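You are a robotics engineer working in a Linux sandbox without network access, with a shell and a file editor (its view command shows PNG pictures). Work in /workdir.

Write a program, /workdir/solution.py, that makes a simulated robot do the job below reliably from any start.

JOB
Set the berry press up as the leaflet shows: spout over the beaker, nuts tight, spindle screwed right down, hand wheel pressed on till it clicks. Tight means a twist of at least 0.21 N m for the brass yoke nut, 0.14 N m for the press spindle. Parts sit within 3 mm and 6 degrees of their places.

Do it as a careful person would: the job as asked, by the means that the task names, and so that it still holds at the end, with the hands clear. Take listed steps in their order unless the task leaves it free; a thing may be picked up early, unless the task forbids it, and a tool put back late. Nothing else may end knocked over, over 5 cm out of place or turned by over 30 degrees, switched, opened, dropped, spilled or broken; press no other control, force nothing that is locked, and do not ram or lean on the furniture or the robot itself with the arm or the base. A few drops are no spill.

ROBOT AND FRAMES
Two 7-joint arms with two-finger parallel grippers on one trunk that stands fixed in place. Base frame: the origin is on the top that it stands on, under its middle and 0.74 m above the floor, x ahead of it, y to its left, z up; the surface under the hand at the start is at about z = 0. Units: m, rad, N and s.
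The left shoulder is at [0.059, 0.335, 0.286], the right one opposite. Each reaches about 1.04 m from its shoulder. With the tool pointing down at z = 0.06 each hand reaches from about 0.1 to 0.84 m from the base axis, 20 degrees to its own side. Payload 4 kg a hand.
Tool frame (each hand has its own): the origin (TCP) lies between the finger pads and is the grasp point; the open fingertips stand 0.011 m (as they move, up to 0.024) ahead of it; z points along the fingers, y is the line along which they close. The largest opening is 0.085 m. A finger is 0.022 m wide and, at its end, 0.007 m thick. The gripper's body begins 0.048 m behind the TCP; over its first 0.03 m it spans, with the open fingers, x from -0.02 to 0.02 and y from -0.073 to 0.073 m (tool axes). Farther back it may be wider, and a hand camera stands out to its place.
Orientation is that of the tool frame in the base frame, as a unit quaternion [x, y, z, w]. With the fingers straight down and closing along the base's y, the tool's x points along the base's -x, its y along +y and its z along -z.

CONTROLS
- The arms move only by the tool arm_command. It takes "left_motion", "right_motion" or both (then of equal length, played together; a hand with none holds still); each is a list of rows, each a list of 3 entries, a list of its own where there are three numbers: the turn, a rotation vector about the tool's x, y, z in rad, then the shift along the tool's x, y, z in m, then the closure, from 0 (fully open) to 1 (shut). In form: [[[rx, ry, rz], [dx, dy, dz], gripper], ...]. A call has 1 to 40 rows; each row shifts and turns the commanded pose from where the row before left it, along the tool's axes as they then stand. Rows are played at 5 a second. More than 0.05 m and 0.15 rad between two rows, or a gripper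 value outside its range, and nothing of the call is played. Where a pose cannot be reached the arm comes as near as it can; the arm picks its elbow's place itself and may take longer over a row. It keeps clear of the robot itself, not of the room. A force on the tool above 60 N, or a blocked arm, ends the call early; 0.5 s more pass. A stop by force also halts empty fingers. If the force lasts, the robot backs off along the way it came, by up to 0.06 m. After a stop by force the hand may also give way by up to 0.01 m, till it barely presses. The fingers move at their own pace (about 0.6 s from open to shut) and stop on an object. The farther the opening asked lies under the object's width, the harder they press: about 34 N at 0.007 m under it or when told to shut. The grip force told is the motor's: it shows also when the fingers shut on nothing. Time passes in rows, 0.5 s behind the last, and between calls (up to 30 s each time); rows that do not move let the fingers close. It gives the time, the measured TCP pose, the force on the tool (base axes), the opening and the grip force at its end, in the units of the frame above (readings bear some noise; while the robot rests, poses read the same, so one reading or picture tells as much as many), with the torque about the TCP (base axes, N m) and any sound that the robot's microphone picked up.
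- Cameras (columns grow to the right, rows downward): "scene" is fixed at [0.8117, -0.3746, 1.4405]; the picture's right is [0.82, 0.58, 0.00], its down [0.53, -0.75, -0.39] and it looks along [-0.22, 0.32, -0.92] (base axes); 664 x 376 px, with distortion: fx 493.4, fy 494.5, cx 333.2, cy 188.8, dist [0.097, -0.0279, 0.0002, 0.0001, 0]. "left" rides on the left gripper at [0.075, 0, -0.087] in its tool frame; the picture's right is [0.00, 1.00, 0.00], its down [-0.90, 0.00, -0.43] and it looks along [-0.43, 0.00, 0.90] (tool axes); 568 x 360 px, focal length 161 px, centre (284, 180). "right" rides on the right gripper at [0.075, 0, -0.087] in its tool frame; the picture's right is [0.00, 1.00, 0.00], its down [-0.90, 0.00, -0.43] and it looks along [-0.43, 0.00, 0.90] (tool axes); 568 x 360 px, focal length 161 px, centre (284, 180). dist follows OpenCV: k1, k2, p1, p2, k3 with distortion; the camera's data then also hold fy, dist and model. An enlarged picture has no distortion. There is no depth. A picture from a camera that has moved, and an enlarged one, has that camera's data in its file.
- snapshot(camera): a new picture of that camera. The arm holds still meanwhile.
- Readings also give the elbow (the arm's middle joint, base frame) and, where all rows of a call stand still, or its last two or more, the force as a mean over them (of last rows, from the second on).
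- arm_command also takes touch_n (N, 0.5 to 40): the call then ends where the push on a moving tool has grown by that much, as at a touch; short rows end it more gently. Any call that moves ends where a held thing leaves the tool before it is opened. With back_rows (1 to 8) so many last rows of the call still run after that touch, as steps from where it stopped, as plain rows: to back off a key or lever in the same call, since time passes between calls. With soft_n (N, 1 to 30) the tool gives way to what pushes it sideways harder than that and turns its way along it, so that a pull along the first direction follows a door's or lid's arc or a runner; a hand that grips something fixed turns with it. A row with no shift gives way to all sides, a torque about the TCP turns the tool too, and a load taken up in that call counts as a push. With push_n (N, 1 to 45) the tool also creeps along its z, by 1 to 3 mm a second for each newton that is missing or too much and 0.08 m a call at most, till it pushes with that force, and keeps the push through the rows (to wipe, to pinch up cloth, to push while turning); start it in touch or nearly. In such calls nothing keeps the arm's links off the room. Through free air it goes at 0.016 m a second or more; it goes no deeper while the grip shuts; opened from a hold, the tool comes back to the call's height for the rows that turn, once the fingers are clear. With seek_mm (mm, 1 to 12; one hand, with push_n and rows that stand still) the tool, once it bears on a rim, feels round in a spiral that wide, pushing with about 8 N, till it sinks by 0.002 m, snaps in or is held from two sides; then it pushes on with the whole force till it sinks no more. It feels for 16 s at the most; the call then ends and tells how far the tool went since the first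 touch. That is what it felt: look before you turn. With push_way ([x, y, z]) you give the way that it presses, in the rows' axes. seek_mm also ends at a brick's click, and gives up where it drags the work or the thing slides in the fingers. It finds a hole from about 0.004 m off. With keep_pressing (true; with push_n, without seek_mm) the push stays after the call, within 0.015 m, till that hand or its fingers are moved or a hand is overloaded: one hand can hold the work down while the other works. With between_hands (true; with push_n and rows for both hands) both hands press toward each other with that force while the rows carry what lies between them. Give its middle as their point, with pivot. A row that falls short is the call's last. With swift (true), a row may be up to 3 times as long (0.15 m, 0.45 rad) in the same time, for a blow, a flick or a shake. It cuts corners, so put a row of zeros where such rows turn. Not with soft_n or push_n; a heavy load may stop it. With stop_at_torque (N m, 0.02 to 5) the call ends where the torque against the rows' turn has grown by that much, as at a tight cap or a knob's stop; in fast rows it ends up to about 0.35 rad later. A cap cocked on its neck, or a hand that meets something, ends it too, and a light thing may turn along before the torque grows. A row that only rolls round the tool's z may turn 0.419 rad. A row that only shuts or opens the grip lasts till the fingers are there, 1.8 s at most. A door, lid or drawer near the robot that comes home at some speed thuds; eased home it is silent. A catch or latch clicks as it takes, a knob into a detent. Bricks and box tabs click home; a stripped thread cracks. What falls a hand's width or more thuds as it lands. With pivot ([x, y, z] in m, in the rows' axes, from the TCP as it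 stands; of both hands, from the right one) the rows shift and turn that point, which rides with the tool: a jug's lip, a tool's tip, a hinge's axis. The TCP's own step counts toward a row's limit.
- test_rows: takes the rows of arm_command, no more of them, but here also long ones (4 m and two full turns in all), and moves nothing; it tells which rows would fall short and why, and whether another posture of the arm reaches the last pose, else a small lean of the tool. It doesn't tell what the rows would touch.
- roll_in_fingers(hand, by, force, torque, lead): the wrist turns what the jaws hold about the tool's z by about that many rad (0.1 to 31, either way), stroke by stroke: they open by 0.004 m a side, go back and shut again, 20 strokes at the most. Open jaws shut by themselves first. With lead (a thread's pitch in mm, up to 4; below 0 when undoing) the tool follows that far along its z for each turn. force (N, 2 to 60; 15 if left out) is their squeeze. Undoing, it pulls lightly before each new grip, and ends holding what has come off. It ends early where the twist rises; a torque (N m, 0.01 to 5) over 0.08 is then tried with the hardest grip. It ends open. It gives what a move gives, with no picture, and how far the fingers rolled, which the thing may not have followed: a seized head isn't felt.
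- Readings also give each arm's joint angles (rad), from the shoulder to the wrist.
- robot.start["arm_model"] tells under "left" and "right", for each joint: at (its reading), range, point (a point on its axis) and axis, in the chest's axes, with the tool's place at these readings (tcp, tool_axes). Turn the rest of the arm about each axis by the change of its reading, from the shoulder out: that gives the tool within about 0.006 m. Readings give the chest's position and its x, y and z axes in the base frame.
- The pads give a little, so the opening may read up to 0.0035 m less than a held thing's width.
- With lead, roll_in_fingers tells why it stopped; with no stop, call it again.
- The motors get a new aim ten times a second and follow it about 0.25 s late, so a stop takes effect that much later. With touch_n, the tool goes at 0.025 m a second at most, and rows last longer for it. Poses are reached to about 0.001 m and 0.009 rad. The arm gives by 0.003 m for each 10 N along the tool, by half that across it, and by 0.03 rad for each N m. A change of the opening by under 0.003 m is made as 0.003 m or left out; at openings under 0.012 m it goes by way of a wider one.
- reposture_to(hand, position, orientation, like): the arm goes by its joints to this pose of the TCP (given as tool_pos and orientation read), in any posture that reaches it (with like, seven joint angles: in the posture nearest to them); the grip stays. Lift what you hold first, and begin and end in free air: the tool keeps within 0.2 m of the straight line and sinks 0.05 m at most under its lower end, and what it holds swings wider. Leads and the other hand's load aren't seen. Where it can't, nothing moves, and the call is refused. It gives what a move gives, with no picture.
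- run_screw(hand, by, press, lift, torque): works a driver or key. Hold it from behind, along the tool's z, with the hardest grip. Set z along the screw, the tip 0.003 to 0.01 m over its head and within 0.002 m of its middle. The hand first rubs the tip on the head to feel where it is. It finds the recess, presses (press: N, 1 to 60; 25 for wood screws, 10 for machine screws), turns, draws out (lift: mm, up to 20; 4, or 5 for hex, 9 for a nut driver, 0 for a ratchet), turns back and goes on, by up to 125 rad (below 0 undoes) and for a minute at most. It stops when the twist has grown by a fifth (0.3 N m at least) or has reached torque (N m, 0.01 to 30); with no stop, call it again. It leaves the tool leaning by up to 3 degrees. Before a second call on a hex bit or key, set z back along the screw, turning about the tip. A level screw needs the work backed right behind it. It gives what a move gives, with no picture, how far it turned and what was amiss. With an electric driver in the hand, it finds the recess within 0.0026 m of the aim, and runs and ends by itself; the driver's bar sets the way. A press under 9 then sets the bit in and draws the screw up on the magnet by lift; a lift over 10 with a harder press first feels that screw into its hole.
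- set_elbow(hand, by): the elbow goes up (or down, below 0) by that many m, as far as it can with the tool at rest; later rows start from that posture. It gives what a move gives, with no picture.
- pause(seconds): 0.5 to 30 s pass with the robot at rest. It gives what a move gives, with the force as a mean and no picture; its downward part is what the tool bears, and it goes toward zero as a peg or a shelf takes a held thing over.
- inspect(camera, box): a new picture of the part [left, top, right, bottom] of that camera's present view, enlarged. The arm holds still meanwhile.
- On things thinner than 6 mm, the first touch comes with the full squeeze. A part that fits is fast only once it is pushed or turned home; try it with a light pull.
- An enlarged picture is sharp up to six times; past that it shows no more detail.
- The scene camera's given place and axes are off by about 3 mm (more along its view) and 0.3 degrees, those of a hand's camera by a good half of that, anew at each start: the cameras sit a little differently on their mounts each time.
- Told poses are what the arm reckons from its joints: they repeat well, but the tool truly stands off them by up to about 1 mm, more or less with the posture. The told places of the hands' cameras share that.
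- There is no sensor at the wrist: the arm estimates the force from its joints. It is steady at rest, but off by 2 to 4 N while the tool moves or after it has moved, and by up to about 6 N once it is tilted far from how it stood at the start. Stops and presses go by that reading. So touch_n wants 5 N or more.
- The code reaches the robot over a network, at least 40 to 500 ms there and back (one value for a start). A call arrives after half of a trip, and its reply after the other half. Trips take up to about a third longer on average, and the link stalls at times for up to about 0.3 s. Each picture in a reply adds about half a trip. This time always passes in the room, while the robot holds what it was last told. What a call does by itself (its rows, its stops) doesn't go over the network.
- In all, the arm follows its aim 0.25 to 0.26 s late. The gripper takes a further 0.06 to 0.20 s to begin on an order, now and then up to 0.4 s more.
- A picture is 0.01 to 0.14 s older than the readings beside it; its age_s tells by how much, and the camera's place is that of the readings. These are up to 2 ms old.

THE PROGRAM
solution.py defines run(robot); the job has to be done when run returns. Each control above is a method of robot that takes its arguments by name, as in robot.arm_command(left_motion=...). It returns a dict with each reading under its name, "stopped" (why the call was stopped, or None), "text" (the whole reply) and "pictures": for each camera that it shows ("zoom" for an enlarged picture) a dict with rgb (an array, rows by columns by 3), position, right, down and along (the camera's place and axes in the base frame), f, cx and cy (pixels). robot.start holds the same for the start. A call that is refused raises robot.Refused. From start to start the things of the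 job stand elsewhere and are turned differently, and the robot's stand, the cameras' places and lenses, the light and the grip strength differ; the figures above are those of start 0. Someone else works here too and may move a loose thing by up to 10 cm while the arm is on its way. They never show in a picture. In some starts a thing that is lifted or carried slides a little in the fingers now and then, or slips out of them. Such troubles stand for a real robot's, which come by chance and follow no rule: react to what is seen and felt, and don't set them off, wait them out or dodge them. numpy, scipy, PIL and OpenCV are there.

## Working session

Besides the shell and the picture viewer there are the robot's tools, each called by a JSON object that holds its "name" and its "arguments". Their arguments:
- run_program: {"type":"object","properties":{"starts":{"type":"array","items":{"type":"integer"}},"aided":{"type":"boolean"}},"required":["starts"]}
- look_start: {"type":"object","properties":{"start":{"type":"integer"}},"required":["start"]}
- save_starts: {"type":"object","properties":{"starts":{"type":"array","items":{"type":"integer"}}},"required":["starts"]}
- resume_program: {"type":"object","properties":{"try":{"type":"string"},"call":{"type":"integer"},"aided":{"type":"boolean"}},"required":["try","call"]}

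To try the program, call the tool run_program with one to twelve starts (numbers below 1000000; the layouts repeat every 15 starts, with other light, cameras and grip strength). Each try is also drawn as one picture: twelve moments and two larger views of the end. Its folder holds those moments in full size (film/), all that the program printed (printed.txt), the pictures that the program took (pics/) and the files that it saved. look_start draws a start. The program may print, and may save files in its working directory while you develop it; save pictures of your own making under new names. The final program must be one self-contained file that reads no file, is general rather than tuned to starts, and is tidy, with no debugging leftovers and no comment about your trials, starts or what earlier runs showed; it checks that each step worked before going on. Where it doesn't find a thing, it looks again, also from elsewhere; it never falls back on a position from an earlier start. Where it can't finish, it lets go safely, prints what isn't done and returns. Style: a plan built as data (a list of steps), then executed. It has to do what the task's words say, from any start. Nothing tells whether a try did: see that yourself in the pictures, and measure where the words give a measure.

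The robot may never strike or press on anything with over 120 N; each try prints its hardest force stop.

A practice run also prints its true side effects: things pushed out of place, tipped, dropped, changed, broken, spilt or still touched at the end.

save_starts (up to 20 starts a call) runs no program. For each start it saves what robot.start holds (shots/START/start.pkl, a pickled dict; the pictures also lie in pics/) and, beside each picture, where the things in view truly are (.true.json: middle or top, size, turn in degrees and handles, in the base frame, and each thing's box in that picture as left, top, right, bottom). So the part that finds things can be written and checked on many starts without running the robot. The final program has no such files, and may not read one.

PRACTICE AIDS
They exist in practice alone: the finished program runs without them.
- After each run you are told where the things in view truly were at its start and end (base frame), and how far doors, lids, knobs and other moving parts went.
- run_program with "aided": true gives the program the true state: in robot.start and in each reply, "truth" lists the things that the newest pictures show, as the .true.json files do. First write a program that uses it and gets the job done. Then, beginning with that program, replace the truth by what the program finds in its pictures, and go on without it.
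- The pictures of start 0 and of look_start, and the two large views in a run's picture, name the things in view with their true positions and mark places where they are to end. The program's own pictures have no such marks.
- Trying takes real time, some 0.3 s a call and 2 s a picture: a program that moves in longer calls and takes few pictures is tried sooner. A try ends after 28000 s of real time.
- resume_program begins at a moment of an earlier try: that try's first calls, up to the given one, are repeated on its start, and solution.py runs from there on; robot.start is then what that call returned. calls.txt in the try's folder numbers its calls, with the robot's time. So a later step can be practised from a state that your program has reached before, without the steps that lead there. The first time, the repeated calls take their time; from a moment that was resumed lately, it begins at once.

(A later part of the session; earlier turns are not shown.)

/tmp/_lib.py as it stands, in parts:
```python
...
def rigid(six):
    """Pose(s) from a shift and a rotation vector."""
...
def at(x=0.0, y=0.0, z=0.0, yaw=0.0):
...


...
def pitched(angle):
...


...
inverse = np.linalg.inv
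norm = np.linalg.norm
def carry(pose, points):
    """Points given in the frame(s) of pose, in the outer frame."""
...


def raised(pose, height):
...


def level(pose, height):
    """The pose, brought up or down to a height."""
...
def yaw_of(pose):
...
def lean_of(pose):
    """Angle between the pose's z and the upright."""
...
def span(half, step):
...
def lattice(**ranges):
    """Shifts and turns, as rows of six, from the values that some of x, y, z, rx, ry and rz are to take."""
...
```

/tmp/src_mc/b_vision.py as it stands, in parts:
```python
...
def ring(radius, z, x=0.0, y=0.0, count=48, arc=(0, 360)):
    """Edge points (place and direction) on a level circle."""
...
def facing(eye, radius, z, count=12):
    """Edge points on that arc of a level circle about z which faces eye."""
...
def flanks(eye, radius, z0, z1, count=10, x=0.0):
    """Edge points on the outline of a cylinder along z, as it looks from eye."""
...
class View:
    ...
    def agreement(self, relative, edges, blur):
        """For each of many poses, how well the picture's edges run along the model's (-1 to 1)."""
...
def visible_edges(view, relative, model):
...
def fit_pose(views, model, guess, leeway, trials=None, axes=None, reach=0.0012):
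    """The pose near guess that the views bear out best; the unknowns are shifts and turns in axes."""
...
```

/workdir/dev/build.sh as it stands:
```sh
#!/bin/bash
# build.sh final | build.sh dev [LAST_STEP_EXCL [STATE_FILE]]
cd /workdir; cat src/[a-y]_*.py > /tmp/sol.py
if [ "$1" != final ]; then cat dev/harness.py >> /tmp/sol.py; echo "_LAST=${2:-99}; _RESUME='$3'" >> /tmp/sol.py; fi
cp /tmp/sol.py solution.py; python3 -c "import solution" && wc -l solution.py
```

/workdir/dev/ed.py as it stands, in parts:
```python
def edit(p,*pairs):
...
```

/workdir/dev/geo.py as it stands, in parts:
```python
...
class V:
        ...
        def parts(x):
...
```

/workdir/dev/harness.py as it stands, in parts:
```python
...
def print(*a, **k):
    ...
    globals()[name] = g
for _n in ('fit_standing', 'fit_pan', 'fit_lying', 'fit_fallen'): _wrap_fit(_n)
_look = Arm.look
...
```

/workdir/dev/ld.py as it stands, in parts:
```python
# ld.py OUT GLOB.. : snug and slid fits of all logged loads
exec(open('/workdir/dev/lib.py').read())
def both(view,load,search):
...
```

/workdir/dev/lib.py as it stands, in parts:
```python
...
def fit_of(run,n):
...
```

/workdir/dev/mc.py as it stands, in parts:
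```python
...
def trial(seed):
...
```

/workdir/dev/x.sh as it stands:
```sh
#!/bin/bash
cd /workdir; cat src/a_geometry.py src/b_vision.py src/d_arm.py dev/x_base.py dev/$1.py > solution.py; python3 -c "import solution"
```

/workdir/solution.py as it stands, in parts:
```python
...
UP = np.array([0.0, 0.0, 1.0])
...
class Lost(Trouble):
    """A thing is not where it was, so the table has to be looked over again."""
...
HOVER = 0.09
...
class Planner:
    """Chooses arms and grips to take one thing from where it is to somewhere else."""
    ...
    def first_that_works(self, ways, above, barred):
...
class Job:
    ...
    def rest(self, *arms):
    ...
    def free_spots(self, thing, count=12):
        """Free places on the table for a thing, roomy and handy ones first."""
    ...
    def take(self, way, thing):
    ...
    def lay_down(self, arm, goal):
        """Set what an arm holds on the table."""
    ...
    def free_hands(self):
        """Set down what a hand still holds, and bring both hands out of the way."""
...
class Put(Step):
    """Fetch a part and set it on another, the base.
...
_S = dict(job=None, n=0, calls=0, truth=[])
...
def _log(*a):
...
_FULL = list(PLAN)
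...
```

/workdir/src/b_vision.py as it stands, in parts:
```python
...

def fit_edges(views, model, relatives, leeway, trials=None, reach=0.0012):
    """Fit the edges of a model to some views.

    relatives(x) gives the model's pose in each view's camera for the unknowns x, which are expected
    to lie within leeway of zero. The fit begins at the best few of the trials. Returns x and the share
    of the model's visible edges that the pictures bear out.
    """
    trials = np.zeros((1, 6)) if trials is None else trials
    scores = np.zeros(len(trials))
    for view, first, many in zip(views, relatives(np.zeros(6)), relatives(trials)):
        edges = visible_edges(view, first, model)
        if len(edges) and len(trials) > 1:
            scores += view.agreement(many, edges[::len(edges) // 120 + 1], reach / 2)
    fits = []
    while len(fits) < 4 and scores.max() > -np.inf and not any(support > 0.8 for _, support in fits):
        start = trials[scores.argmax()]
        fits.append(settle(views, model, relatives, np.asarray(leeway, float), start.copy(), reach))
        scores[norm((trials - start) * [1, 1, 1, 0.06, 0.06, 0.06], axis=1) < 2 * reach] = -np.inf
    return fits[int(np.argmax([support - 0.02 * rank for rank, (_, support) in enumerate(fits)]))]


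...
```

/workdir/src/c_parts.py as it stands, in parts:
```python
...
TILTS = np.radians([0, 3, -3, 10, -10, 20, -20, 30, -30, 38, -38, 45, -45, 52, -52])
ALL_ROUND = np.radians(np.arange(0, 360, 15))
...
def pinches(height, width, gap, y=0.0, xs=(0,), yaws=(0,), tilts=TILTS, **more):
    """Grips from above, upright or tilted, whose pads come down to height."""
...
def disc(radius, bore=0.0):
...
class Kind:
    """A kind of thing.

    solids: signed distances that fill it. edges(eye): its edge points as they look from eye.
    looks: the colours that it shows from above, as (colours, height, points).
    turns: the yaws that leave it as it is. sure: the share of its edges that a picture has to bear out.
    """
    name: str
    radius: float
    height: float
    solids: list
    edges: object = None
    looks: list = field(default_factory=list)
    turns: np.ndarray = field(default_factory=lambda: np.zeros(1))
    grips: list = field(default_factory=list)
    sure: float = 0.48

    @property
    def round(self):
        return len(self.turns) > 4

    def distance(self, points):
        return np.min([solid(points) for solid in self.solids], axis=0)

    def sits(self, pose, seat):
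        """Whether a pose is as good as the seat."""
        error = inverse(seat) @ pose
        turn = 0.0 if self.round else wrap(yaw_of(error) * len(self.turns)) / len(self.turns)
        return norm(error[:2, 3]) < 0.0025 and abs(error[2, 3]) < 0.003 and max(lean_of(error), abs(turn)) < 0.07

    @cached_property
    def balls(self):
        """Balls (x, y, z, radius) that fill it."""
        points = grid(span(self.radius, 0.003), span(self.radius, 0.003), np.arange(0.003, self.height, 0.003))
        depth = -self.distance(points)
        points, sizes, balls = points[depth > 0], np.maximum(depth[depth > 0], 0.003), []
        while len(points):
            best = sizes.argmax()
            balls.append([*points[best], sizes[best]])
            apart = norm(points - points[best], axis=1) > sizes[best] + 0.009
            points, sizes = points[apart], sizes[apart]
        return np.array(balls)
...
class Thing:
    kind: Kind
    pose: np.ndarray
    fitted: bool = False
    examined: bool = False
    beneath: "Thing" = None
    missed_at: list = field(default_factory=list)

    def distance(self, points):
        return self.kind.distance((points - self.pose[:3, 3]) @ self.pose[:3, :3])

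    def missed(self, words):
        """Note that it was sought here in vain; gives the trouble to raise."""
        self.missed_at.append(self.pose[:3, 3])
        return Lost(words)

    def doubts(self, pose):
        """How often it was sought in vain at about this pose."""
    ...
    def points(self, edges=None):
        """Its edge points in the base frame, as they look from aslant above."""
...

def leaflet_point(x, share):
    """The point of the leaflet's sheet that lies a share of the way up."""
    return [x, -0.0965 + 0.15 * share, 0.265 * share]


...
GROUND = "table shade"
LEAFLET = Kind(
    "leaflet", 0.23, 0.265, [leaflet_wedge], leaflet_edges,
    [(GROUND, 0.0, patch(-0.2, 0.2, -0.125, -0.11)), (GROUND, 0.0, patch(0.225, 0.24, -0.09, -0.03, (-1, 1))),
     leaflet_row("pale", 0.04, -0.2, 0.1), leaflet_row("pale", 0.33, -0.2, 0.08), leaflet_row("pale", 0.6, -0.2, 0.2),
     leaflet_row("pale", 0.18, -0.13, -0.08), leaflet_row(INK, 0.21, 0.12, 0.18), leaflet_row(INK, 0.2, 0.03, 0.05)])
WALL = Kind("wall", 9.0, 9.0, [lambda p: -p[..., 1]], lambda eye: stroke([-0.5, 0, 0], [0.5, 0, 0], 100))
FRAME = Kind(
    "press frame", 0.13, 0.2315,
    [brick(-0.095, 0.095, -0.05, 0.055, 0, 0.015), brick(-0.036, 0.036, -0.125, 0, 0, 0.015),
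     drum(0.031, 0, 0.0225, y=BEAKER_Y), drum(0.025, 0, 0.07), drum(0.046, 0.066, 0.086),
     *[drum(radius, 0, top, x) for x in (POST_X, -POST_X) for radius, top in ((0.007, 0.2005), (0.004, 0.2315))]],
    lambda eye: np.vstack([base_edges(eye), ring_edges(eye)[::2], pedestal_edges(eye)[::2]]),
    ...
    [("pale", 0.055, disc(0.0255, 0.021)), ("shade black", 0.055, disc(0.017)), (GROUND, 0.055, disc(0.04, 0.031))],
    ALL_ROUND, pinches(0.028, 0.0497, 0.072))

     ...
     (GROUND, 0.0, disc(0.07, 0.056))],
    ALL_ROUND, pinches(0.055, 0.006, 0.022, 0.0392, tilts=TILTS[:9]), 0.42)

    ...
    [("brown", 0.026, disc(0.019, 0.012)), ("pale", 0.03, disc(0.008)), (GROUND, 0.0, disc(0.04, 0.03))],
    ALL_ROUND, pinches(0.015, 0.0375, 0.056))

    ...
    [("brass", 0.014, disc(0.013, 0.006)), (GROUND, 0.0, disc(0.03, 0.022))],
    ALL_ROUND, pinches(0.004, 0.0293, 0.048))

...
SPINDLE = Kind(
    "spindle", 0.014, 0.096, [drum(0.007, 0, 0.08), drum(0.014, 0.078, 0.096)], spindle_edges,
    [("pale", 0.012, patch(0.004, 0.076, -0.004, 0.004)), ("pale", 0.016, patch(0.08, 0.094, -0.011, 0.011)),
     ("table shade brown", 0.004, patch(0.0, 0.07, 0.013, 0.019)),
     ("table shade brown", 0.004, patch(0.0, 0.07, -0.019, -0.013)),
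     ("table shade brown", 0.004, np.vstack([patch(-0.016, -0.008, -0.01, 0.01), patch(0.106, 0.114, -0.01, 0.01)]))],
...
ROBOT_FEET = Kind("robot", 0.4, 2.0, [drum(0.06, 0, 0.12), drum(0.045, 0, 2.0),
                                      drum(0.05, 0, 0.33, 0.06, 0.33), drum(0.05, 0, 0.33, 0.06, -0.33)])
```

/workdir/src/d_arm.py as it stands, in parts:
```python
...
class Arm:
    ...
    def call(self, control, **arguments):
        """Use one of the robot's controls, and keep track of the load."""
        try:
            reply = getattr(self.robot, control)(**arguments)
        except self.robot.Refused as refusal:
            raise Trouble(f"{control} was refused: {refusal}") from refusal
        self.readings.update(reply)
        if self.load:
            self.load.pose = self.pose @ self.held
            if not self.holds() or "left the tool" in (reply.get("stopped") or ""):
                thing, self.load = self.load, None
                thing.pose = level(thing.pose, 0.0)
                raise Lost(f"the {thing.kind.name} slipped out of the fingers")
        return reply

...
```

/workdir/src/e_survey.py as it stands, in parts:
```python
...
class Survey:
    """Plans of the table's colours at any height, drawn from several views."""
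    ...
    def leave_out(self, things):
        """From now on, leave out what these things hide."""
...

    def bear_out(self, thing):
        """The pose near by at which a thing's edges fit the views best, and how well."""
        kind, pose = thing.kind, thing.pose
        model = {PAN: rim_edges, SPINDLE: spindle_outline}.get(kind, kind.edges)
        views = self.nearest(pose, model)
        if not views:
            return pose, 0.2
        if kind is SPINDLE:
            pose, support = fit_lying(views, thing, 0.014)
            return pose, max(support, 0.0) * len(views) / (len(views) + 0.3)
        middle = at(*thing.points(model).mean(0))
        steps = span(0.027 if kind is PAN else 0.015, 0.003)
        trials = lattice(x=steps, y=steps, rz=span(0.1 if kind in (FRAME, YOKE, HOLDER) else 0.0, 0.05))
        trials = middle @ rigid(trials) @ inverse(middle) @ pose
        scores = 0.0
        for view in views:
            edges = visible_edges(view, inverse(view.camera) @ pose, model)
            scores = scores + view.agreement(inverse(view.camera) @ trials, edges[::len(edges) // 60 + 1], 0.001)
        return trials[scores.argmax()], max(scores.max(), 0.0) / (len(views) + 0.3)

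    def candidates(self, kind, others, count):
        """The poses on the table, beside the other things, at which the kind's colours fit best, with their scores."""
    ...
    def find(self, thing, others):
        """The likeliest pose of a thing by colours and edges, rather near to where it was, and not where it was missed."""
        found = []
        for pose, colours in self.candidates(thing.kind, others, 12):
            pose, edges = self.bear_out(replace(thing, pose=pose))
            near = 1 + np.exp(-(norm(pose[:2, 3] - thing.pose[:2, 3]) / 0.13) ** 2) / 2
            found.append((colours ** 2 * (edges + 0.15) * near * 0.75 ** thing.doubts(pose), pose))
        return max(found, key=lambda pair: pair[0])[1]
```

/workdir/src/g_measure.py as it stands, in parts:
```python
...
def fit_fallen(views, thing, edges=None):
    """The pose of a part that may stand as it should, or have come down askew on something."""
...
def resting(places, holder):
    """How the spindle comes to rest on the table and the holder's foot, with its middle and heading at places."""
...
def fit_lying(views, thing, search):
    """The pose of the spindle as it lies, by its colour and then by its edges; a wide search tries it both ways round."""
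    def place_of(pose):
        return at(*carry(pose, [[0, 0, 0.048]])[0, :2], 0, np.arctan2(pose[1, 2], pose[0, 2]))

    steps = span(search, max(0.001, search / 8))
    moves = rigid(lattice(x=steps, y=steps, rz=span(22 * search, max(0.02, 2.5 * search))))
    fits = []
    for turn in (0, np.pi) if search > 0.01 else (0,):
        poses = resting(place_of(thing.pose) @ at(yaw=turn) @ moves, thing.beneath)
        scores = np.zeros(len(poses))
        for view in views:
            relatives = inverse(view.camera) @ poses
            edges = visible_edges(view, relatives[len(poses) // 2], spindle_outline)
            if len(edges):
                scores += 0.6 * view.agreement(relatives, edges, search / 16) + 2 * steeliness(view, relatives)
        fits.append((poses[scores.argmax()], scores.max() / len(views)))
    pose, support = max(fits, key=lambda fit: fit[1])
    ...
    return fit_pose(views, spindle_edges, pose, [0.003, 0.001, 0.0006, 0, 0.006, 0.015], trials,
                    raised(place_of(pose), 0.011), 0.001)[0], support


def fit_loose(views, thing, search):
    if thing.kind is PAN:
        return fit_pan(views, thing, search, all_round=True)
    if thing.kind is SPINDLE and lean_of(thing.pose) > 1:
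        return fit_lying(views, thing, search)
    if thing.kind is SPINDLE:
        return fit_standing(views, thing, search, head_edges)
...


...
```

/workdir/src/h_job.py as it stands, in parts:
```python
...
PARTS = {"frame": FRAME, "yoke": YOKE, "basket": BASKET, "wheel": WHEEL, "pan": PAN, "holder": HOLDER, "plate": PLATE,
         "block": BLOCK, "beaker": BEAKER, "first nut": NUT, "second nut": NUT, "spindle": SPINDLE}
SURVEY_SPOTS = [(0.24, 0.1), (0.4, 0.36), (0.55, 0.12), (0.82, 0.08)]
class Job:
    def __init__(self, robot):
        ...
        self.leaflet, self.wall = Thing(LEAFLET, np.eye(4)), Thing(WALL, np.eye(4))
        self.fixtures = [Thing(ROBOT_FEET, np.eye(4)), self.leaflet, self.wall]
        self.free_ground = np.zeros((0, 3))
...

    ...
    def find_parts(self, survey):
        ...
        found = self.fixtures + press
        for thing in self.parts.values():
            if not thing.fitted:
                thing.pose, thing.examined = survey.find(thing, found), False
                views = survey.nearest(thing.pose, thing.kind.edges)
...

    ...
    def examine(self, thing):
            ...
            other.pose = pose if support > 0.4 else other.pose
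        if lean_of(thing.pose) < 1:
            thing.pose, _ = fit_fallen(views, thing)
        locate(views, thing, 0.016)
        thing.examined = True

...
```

```bash
cd /workdir && cp -r src src_before_topple && cat > /tmp/e.py <<'E'
exec(open('dev/ed.py').read())
edit('src/b_vision.py',
('''def fit_edges(views, model,''','''def best_trial(views, model, pose, trials, blur):
    """Of some trial poses about a pose, the one that the views agree with best, and their agreement summed."""
    scores = np.zeros(len(trials))
    for view in views:
        edges = visible_edges(view, inverse(view.camera) @ pose, model)
        if len(edges):
            scores += view.agreement(inverse(view.camera) @ trials, edges[::len(edges) // 60 + 1], blur)
    return trials[scores.argmax()], max(scores.max(), 0.0)


def fit_edges(views, model,'''))
edit('src/c_parts.py',
('''    turns: the yaws that leave it as it is. sure: the share of its edges that a picture has to bear out.
''','''    turns: the yaws that leave it as it is. sure: the share of its edges that a picture has to bear out.
    side_edges, side_colours: how it looks if it has toppled, for the parts that can be picked up so.
'''),
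('''    sure: float = 0.48

''','''    sure: float = 0.48
    side_edges: object = None
    side_colours: str = ""

'''),
('''    def distance(self, points):
        return np.min([solid''','''    @property
    def toppled(self):
        """Its pose on its side, over the origin and with its top toward x."""
        return at(z=self.radius) @ pitched(np.pi / 2) @ at(z=-self.height / 2)

    @property
    def side_looks(self):
        inner, outer = min(self.radius, self.height / 2), np.hypot(self.radius, self.height / 2)
        return [(self.side_colours, 1.5 * self.radius, disc(0.7 * inner)),
                (GROUND, 0.0, disc(outer + 0.018, outer + 0.008))]

    def place(self, pose):
        """The spot of the table under its middle, turned the way that its top points."""
        return at(*carry(pose, [[0, 0, self.height / 2]])[0, :2], 0, np.arctan2(pose[1, 2], pose[0, 2]))

    def distance(self, points):
        return np.min([solid'''),
('''    examined: bool = False
    beneath''','''    examined: bool = False
    dropped: bool = False
    beneath'''),
('''    def missed(self, words):''','''    def may_have_toppled(self):
        return self.dropped and self.kind.side_edges is not None

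    def missed(self, words):'''),
('''def leaflet_point(''','''def drum_edges(drums, bands, top, bottom):
    """The edges, from any side, of drums (radius, z0, z1) with bands round the first and circles on both ends."""
    low, high = min(z0 for _, z0, _ in drums), max(z1 for _, _, z1 in drums)

    def edges(eye):
        circles = [(radius, high) for radius in top if eye[2] > high + 0.02]
        circles += [(radius, low) for radius in bottom if eye[2] < low - 0.02]
        arcs = [(drums[0][0], z) for z in (*drums[0][1:], *bands)] + [(radius, z0) for radius, z0, _ in drums[1:]]
        return np.vstack([flanks(eye, radius, z0 + 0.001, z1 - 0.001, 8) for radius, z0, z1 in drums]
                         + [facing(eye, *arc) for arc in arcs] + [ring(*circle, count=16) for circle in circles])
    return edges


def leaflet_point('''),
('''ALL_ROUND, pinches(0.028, 0.0497, 0.072))''','''ALL_ROUND, pinches(0.028, 0.0497, 0.072),
    side_edges=drum_edges([(0.025, 0.0, 0.055)], (0.044, 0.048), (0.025, 0.0217), (0.025,)), side_colours="pale")'''),
('''tilts=TILTS[:9]), 0.42)''','''tilts=TILTS[:11]), 0.42,
    drum_edges([(0.0413, 0.0, 0.075)], (0.008, 0.016, 0.055, 0.063), (0.0411, 0.0372), (0.0411,)), "wood brown")'''),
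('''ALL_ROUND, pinches(0.015, 0.0375, 0.056))''','''ALL_ROUND, pinches(0.015, 0.0375, 0.056),
    side_edges=drum_edges([(0.019, 0.0, 0.03)], (0.018,), (0.0181, 0.01), (0.019, 0.0115)), side_colours="brown")'''),
('''ALL_ROUND, pinches(0.004, 0.0293, 0.048))''','''ALL_ROUND, pinches(0.004, 0.0293, 0.048),
    side_edges=drum_edges([(0.0145, 0.0051, 0.017), (0.009, 0.0, 0.005)], (), (0.0145, 0.0044), (0.009, 0.0044)),
    side_colours="brass")'''))
edit('src/d_arm.py',
('''thing.pose = level(thing.pose, 0.0)
''','''thing.pose, thing.dropped = level(thing.pose, 0.0), True
'''))
edit('src/e_survey.py',
('''        trials = middle @ rigid(trials) @ inverse(middle) @ pose
        scores = 0.0
        for view in views:
            edges = visible_edges(view, inverse(view.camera) @ pose, model)
            scores = scores + view.agreement(inverse(view.camera) @ trials, edges[::len(edges) // 60 + 1], 0.001)
        return trials[scores.argmax()], max(scores.max(), 0.0) / (len(views) + 0.3)
''','''        if toppled:
            pose, score = try_toppled(views, thing, 0.016)[0]
        else:
            pose, score = best_trial(views, model, pose, middle @ rigid(trials) @ inverse(middle) @ pose, 0.001)
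        return pose, score / (len(views) + 0.3)
'''),
('''    def bear_out(self, thing):''','''    def bear_out(self, thing, toppled):'''),
('''        for pose, colours in self.candidates(thing.kind, others, 12):
            pose, edges = self.bear_out(replace(thing, pose=pose))
            near = 1 + np.exp(-(norm(pose[:2, 3] - thing.pose[:2, 3]) / 0.13) ** 2) / 2
            found.append((colours ** 2 * (edges + 0.15) * near * 0.75 ** thing.doubts(pose), pose))
''','''        for toppled in (False, True) if thing.may_have_toppled() else (False,):
            kind = replace(thing.kind, looks=thing.kind.side_looks) if toppled else thing.kind
            for pose, colours in self.candidates(kind, others, 12):
                pose, edges = self.bear_out(replace(thing, pose=pose), toppled)
                near = 1 + np.exp(-(norm(pose[:2, 3] - thing.pose[:2, 3]) / 0.13) ** 2) / 2
                found.append((colours ** 2 * (edges + 0.15) * near * 0.75 ** thing.doubts(pose), pose))
'''))
edit('src/g_measure.py',
('''    def place_of(pose):
        return at(*carry(pose, [[0, 0, 0.048]])[0, :2], 0, np.arctan2(pose[1, 2], pose[0, 2]))

''',''),
('resting(place_of(thing.pose)','resting(SPINDLE.place(thing.pose)'),
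('raised(place_of(pose), 0.011)','raised(SPINDLE.place(pose), 0.011)'),
('''def fit_loose(views, thing, search):
''','''def try_toppled(views, thing, search):
    """Rough poses of a round part on its side, best first, with their scores; a wide search tries all headings."""
    kind, steps = thing.kind, span(search, search / 6)
    moves = rigid(lattice(x=steps, y=steps, rz=span(0.2, 0.1))) @ kind.toppled
    places = [kind.place(thing.pose) @ at(yaw=turn) for turn in (ALL_ROUND[::2] if search > 0.01 else [0])]
    trials = [best_trial(views, kind.side_edges, place @ kind.toppled, place @ moves, search / 16) for place in places]
    return sorted(trials, key=lambda trial: -trial[1])


def fit_toppled(views, thing, search):
    kind, leeway = thing.kind, [0.002, 0.002, 0.0006, 0, 0, 0.06]
    return max((fit_pose(views, kind.side_edges, pose, leeway, None, kind.place(pose), 0.0015)
                for pose, _ in try_toppled(views, thing, search)[:4]), key=lambda fit: fit[1])


def fit_loose(views, thing, search):
'''),
('''    if thing.kind is SPINDLE and lean_of(thing.pose) > 1:
        return fit_lying(views, thing, search)
''','''    if lean_of(thing.pose) > 1:
        return (fit_lying if thing.kind is SPINDLE else fit_toppled)(views, thing, search)
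'''))
edit('src/h_job.py',
('''        for thing in self.parts.values():
            if not thing.fitted:
                thing.pose, thing.examined''','''        for thing in sorted(self.parts.values(), key=Thing.may_have_toppled):
            if not thing.fitted:
                thing.pose, thing.examined'''),
('''        if lean_of(thing.pose) < 1:
            thing.pose, _ = fit_fallen(views, thing)
''','''        if thing.may_have_toppled():
            upright = replace(thing, pose=thing.kind.place(thing.pose))
            thing.pose, _ = max(fit_fallen(views, upright), fit_toppled(views, thing, 0.016), key=lambda fit: fit[1])
        elif lean_of(thing.pose) < 1:
            thing.pose, _ = fit_fallen(views, thing)
'''))
edit('dev/harness.py',("'fit_lying', 'fit_fallen')","'fit_lying', 'fit_fallen', 'fit_toppled')"))
E
python3 /tmp/e.py
cat > /tmp/a.py <<'E'
exec(open('dev/lib.py').read())
import time
cases=[(31,'beaker'),(43,'beaker'),(35,'block'),(37,'block'),(34,'second nut'),(42,'basket'),(36,'beaker'),(37,'beaker'),(33,'block'),(36,'basket'),(32,'basket')]
for s,name in cases:
    fs=[pickle.load(open(p,'rb')) for p in sorted(glob.glob(f'runs/039_start{s}/fit*.pkl'))]
    lines=open(f'runs/039_start{s}/log.txt').read().split('\n')
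    i=[k for k,l in enumerate(lines) if 'DROP' in l and name.split()[-1] in l][0]
    ns=[int(l.split('survey ')[1].split()[0]) for l in lines[i:] if '] survey ' in l][:2]
    for n in ns:
        f=fit_of(f'039_start{s}',n); K=PARTS[name]
        ts=[t for t in f['truth'] if t['name'].split()[-1]==name.split()[-1]]; t=max(ts,key=lambda t:t['tilt'])
        if t['centre'][2]>.1 or (name=='beaker' and t['centre'][2]>.04): continue
        S=Survey(f['views']); fx=[Thing(k,p) for k,p in zip((ROBOT_FEET,LEAFLET,WALL),f['fixtures'])]
        others=[Thing(PARTS[k],p) for k,p in f['things'].items() if k!=name]
        S.leave_out([fx[1]]+[o for o in others if o.pose[2,3]>.01 or o.kind is FRAME])
        t0=time.time(); p=S.find(Thing(K,at(*(np.array(t['centre'][:2])+.07)),dropped=True),fx+others)
        c=carry(p,[[0,0,K.height/2]])[0]
        print(s,name,n,'err',((c-t['centre'])*1000).round(0),'lean',np.degrees(lean_of(p)).round(0),t['tilt'],'head',np.degrees(yaw_of(K.place(p))).round(0),t['yaw'],round(time.time()-t0,1))
E
python3 /tmp/a.py
```

```text
31 beaker 8 err [-1.  1.  0.] lean 90.0 90 head 169.0 -100.0 2.0
31 beaker 11 err [1. 1. 0.] lean 90.0 90 head 169.0 -100.0 1.9
43 beaker 8 err [-2. -3.  0.] lean 90.0 90 head 169.0 76.0 2.0
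43 beaker 11 err [ 1. -0.  0.] lean 90.0 90 head 169.0 76.0 2.0
35 block 31 err [ 0. -1.  0.] lean 90.0 90 head 161.0 -111.0 1.9
35 block 34 err [-0.  0.  0.] lean 90.0 90 head 161.0 -111.0 1.9
37 block 36 err [1. 2. 0.] lean 90.0 90 head 101.0 -87.0 2.1
37 block 39 err [ 1. -1.  0.] lean 90.0 90 head 90.0 -87.0 1.8
34 second nut 60 err [-0.  1. -1.] lean 90.0 90 head -109.0 165.0 2.2
34 second nut 69 err [-4. -4. -0.] lean 90.0 90 head 71.0 165.0 1.7
42 basket 19 err [11.  7.  0.] lean 90.0 90 head 30.0 25.0 2.2
42 basket 22 err [188. 102.   0.] lean 90.0 90 head 41.0 25.0 1.8
36 beaker 8 err [ 2.  1. -1.] lean 0.0 0 head 0.0 -81.0 2.1
37 beaker 8 err [ 0.  1. -1.] lean 0.0 0 head 0.0 138.0 1.8
33 block 34 err [2. 1. 0.] lean 0.0 0 head 0.0 47.0 2.4
36 basket 41 err [-2.  0. -1.] lean 0.0 0 head 0.0 -66.0 1.8
32 basket 36 err [ 1. -1. -1.] lean 0.0 0 head 0.0 105.0 2.2
```

```bash
cd /workdir && grep -c "toppled" src/*.py && cat > dev/x_topple.py <<'E'


# ---- practice only: lay round parts on their sides before their steps, to try the recovery
import os
_rng = np.random.default_rng(int.from_bytes(os.urandom(4), 'little'))
_do = Put.do
def _do2(step, job):
    thing = job.parts[step.part]; K = thing.kind
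    if K.side_edges and _S['step'] not in _S.setdefault('tried', set()):
        _S['tried'].add(_S['step'])
        job.rest(); planner = Planner(job.room, thing); way = None
        for spot in job.free_spots(thing):
            for yaw in _rng.permutation(ALL_ROUND[::2]):
                ways = planner.ways(thing.pose, at(*spot, yaw=yaw) @ K.toppled, False)
                way = ways and planner.first_that_works(ways[:3], HOVER, [])
                if way: break
            if way: break
        if way:
            job.take(way, thing); job.lay_down(way.arm, way.goal); job.rest()
            T = job.arms[0].robot.snapshot(camera='scene').get('truth') or []
            _log('TOPPLE', K.name, 'heading', np.degrees(yaw_of(K.place(way.goal))).round(0), K.place(way.goal)[:2, 3], [(t['centre'], t['tilt']) for t in T if t['name'].split()[-1] == K.name.split()[-1]])
            thing.pose, thing.dropped = at(*(spot[:2] + _rng.uniform(-.07, .07, 2))), True
            raise Lost('practice: toppled')
        _log('TOPPLE no way', K.name)
    return _do(step, job)
Put.do = _do2
_FULL[:] = [s for i, s in enumerate(_FULL) if i in (0, 1, 2, 3, 4, 5, 6)]
ATTEMPTS = 4
def carry_out(step, job, _c=carry_out):
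    try: _c(step, job)
    except Trouble as t:
        _log('GAVE UP', step.words)
        if step.part != 'beaker': raise
        job.free_hands()
E
dev/build.sh dev && cat dev/x_topple.py >> solution.py && python3 -c "import solution"
```

```text
src/a_geometry.py:0
src/b_vision.py:0
src/c_parts.py:3
src/d_arm.py:0
src/e_survey.py:6
src/f_room.py:0
src/g_measure.py:6
src/h_job.py:3
src/i_plan.py:0
2283 solution.py
```

{"name": "run_program", "arguments": {"starts": [45,46,47,48,49,50], "aided": true}}

```text
start 45: the program ran to its end; ended at 574 s after 332 calls; force stops 0; side effects: none; picture: runs/040_start45/film.png
truly, at the start (base frame, m): berry press frame middle [0.516, -0.018, 0.116], turned -1.0 degrees; juice beaker middle [0.255, -0.109, 0.028], turned -170.0 degrees; juice pan middle [0.214, 0.044, 0.016], turned -167.0 degrees; currant basket middle [0.486, -0.195, 0.038], turned 44.0 degrees; press plate middle [0.645, -0.178, 0.014], turned -62.0 degrees; pressure block middle [0.535, 0.132, 0.015], turned -34.0 degrees; press yoke middle [0.2, 0.251, 0.011], turned 5.0 degrees; brass yoke nut middle [0.361, -0.003, 0.009], turned -129.0 degrees; brass yoke nut middle [0.437, 0.119, 0.009], turned -179.0 degrees; press spindle middle [0.72, 0.146, 0.011], turned -117.0 degrees; black hand wheel middle [0.929, 0.08, 0.014], turned -128.0 degrees; press leaflet middle [0.548, 0.319, 0.133], turned 0.0 degrees; spindle holder middle [0.744, 0.039, 0.02], turned 1.0 degrees
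truly, at the end (base frame, m): berry press frame middle [0.516, -0.018, 0.116], turned -1.0 degrees; juice beaker middle [0.515, -0.071, 0.042], turned 126.0 degrees; juice pan middle [0.517, 0.004, 0.094], turned -2.0 degrees; currant basket middle [0.493, -0.237, 0.042], turned 125.0 degrees; press plate middle [0.645, -0.178, 0.014], turned -62.0 degrees; pressure block middle [0.535, 0.132, 0.015], turned -34.0 degrees; press yoke middle [0.2, 0.251, 0.011], turned 5.0 degrees; brass yoke nut middle [0.361, -0.003, 0.009], turned -129.0 degrees; brass yoke nut middle [0.437, 0.119, 0.009], turned -179.0 degrees; press spindle middle [0.72, 0.146, 0.011], turned -117.0 degrees; black hand wheel middle [0.929, 0.08, 0.014], turned -128.0 degrees; press leaflet middle [0.548, 0.319, 0.133], turned 0.0 degrees
0   practice: toppled
2   practice: toppled
2   the basket is not where it was seen
2   the basket is not where it was seen
2   the basket is not where it was seen
2 stopped: 4 attempts failed

start 46: the program ran to its end; ended at 536 s after 314 calls; force stops 0; side effects: none; picture: runs/040_start46/film.png
truly, at the start (base frame, m): berry press frame middle [0.486, 0.031, 0.116], turned -177.0 degrees; juice beaker middle [0.567, -0.13, 0.028], turned 42.0 degrees; juice pan middle [0.18, -0.139, 0.016], turned -36.0 degrees; currant basket middle [0.517, -0.233, 0.038], turned 87.0 degrees; press plate middle [0.681, -0.274, 0.014], turned 3.0 degrees; pressure block middle [0.741, -0.153, 0.015], turned -91.0 degrees; press yoke middle [0.161, 0.125, 0.011], turned -8.0 degrees; brass yoke nut middle [0.372, -0.122, 0.009], turned -55.0 degrees; brass yoke nut middle [0.334, 0.037, 0.009], turned -179.0 degrees; press spindle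 middle [0.728, 0.094, 0.015], turned 176.0 degrees; black hand wheel middle [0.918, 0.1, 0.014], turned -165.0 degrees; press leaflet middle [0.51, 0.308, 0.133], turned 0.0 degrees; spindle holder middle [0.728, 0.041, 0.02], turned 25.0 degrees
truly, at the end (base frame, m): berry press frame middle [0.486, 0.031, 0.116], turned -177.0 degrees; juice beaker middle [0.483, 0.084, 0.042], turned 126.0 degrees; juice pan middle [0.487, 0.009, 0.094], turned -177.0 degrees; currant basket middle [0.529, -0.243, 0.042], turned 31.0 degrees; press plate middle [0.681, -0.274, 0.014], turned 3.0 degrees; pressure block middle [0.741, -0.153, 0.015], turned -91.0 degrees; press yoke middle [0.161, 0.125, 0.011], turned -8.0 degrees; brass yoke nut middle [0.372, -0.122, 0.009], turned -55.0 degrees; brass yoke nut middle [0.334, 0.037, 0.009], turned -179.0 degrees; press spindle middle [0.728, 0.094, 0.015], turned 176.0 degrees; black hand wheel middle [0.918, 0.1, 0.014], turned -165.0 degrees; press leaflet middle [0.51, 0.308, 0.133], turned 0.0 degrees
0   practice: toppled
2   practice: toppled
2   the basket is not where it was seen
2   the basket is not where it was seen
2   the basket is not where it was seen
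2 stopped: 4 attempts failed

start 47: the program ran to its end; ended at 106 s after 53 calls; force stops 0; side effects: none; picture: runs/040_start47/film.png
truly, at the start (base frame, m): berry press frame middle [0.464, 0.054, 0.116], turned -174.0 degrees; juice beaker middle [0.714, 0.082, 0.028], turned -34.0 degrees; juice pan middle [0.859, -0.075, 0.016], turned -172.0 degrees; currant basket middle [0.384, 0.222, 0.038], turned 111.0 degrees; press plate middle [0.068, 0.106, 0.014], turned -86.0 degrees; pressure block middle [0.175, 0.025, 0.015], turned -43.0 degrees; press yoke middle [0.58, -0.116, 0.011], turned 2.0 degrees; brass yoke nut middle [0.634, 0.106, 0.009], turned 5.0 degrees; brass yoke nut middle [0.667, 0.008, 0.009], turned 60.0 degrees; press spindle middle [0.261, -0.006, 0.011], turned 150.0 degrees; black hand wheel middle [0.162, -0.189, 0.014], turned 83.0 degrees; press leaflet middle [0.498, -0.3, 0.133], turned -179.0 degrees; spindle holder middle [0.32, -0.1, 0.02], turned 180.0 degrees
truly, at the end (base frame, m): berry press frame middle [0.464, 0.054, 0.116], turned -174.0 degrees; juice beaker middle [0.53, 0.271, 0.025], turned -120.0 degrees; juice pan middle [0.859, -0.075, 0.016], turned -172.0 degrees; currant basket middle [0.384, 0.222, 0.038], turned 111.0 degrees; press plate middle [0.068, 0.106, 0.014], turned -86.0 degrees; pressure block middle [0.175, 0.025, 0.015], turned -43.0 degrees; press yoke middle [0.58, -0.116, 0.011], turned 2.0 degrees; brass yoke nut middle [0.634, 0.106, 0.009], turned 5.0 degrees; brass yoke nut middle [0.667, 0.008, 0.009], turned 60.0 degrees; press spindle middle [0.261, -0.006, 0.011], turned 150.0 degrees; black hand wheel middle [0.162, -0.189, 0.014],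 turned 83.0 degrees; press leaflet middle [0.498, -0.3, 0.133], turned -179.0 degrees; spindle holder middle [0.32, -0.1, 0.02], turned 180.0 degrees
0   the left arm has no free route
0   the left arm has no free route
0   the left arm has no free route
0   the left arm has no free route
0 stopped: the left arm has no free route
0 could not bring the hands clear: the left arm has no free route

start 48: the program ran to its end; ended at 608 s after 339 calls; force stops 0; side effects: none; picture: runs/040_start48/film.png
truly, at the start (base frame, m): berry press frame middle [0.59, 0.015, 0.116], turned 180.0 degrees; juice beaker middle [0.817, 0.038, 0.028], turned -162.0 degrees; juice pan middle [0.938, -0.008, 0.016], turned -11.0 degrees; currant basket middle [0.373, 0.063, 0.038], turned -84.0 degrees; press plate middle [0.501, 0.185, 0.014], turned 106.0 degrees; pressure block middle [0.28, 0.121, 0.015], turned 76.0 degrees; press yoke middle [0.597, -0.157, 0.011], turned -160.0 degrees; brass yoke nut middle [0.722, 0.092, 0.009], turned 6.0 degrees; brass yoke nut middle [0.761, -0.136, 0.009], turned 107.0 degrees; press spindle middle [0.385, -0.159, 0.011], turned 94.0 degrees; black hand wheel middle [0.266, -0.188, 0.014], turned 91.0 degrees; press leaflet middle [0.59, -0.321, 0.133], turned 179.0 degrees; spindle holder middle [0.42, -0.1, 0.02], turned 180.0 degrees
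truly, at the end (base frame, m): berry press frame middle [0.59, 0.015, 0.116], turned 180.0 degrees; juice beaker middle [0.59, 0.067, 0.042], turned 78.0 degrees; juice pan middle [0.59, -0.007, 0.094], turned -180.0 degrees; currant basket middle [0.526, 0.358, 0.042], turned -150.0 degrees; press plate middle [0.501, 0.185, 0.014], turned 106.0 degrees; pressure block middle [0.28, 0.121, 0.015], turned 76.0 degrees; press yoke middle [0.597, -0.157, 0.011], turned -160.0 degrees; brass yoke nut middle [0.722, 0.092, 0.009], turned 6.0 degrees; brass yoke nut middle [0.761, -0.136, 0.009], turned 107.0 degrees; press spindle middle [0.385, -0.159, 0.011], turned 94.0 degrees; black hand wheel middle [0.266, -0.188, 0.014], turned 91.0 degrees; press leaflet middle [0.59, -0.321, 0.133], turned 179.0 degrees; spindle holder middle [0.42, -0.1, 0.02], turned 180.0 degrees
0   practice: toppled
2   practice: toppled
2   the basket is not where it was seen
2   the basket is not where it was seen
2   the basket is not where it was seen
2 stopped: 4 attempts failed

start 49: the program ran to its end; ended at 525 s after 280 calls; force stops 0; side effects: none; picture: runs/040_start49/film.png
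truly, at the start (base frame, m): berry press frame middle [0.427, -0.058, 0.116], turned -101.0 degrees; juice beaker middle [0.205, -0.002, 0.028], turned -65.0 degrees; juice pan middle [0.354, 0.276, 0.016], turned -102.0 degrees; currant basket middle [0.189, -0.197, 0.038], turned -137.0 degrees; press plate middle [0.212, -0.347, 0.014], turned -143.0 degrees; pressure block middle [0.393, -0.366, 0.015], turned -90.0 degrees; press yoke middle [0.603, 0.257, 0.011], turned 117.0 degrees; brass yoke nut middle [0.289, 0.041, 0.009], turned 95.0 degrees; brass yoke nut middle [0.443, 0.122, 0.009], turned -39.0 degrees; press spindle middle [0.488, -0.263, 0.015], turned -44.0 degrees; black hand wheel middle [0.534, -0.4, 0.014], turned -83.0 degrees; spindle holder middle [0.45, -0.23, 0.02], turned -90.0 degrees; press leaflet middle [0.669, -0.093, 0.133], turned -88.0 degrees
truly, at the end (base frame, m): berry press frame middle [0.427, -0.058, 0.116], turned -101.0 degrees; juice beaker middle [0.374, -0.048, 0.042], turned 140.0 degrees; juice pan middle [0.447, -0.062, 0.094], turned -100.0 degrees; currant basket middle [0.204, -0.115, 0.042], turned -151.0 degrees; press plate middle [0.212, -0.347, 0.014], turned -143.0 degrees; pressure block middle [0.393, -0.366, 0.015], turned -90.0 degrees; press yoke middle [0.603, 0.257, 0.011], turned 117.0 degrees; brass yoke nut middle [0.289, 0.041, 0.009], turned 95.0 degrees; brass yoke nut middle [0.443, 0.122, 0.009], turned -39.0 degrees; press spindle middle [0.488, -0.263, 0.015], turned -44.0 degrees; black hand wheel middle [0.534, -0.4, 0.014], turned -83.0 degrees
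0   practice: toppled
2   practice: toppled
2   the basket is not where it was seen
2   the basket is not where it was seen
2   the basket is not where it was seen
2 stopped: 4 attempts failed

start 50: the program ran to its end; ended at 616 s after 358 calls; force stops 0; side effects: none; picture: runs/040_start50/film.png
truly, at the start (base frame, m): berry press frame middle [0.49, -0.045, 0.116], turned -3.0 degrees; juice beaker middle [0.387, -0.198, 0.028], turned 132.0 degrees; juice pan middle [0.217, 0.038, 0.016], turned 175.0 degrees; currant basket middle [0.718, -0.102, 0.038], turned -85.0 degrees; press plate middle [0.749, -0.224, 0.014], turned -144.0 degrees; pressure block middle [0.556, 0.12, 0.015], turned 71.0 degrees; press yoke middle [0.275, 0.151, 0.011], turned -3.0 degrees; brass yoke nut middle [0.342, 0.002, 0.009], turned 111.0 degrees; brass yoke nut middle [0.411, 0.121, 0.009], turned 71.0 degrees; press spindle middle [0.716, -0.011, 0.01], turned -95.0 degrees; black hand wheel middle [0.796, 0.124, 0.014], turned -162.0 degrees; press leaflet middle [0.44, 0.311, 0.133], turned 2.0 degrees; spindle holder middle [0.68, 0.1, 0.02], turned 0.0 degrees
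truly, at the end (base frame, m): berry press frame middle [0.49, -0.045, 0.116], turned -3.0 degrees; juice beaker middle [0.487, -0.097, 0.042], turned 48.0 degrees; juice pan middle [0.491, -0.022, 0.094], turned -3.0 degrees; currant basket middle [0.534, -0.269, 0.042], turned -119.0 degrees; press plate middle [0.749, -0.224, 0.014], turned -144.0 degrees; pressure block middle [0.556, 0.12, 0.015], turned 71.0 degrees; press yoke middle [0.275, 0.151, 0.011], turned -3.0 degrees; brass yoke nut middle [0.342, 0.002, 0.009], turned 111.0 degrees; brass yoke nut middle [0.411, 0.121, 0.009], turned 71.0 degrees; press spindle middle [0.716, -0.011, 0.01], turned -95.0 degrees; black hand wheel middle [0.796, 0.124, 0.014], turned -162.0 degrees; press leaflet middle [0.44, 0.311, 0.133], turned 2.0 degrees
0   practice: toppled
0   the beaker is not where it was seen
2   practice: toppled
2   the basket is not where it was seen
2   the basket is not where it was seen
2   the basket is not where it was seen
2 stopped: 4 attempts failed
```

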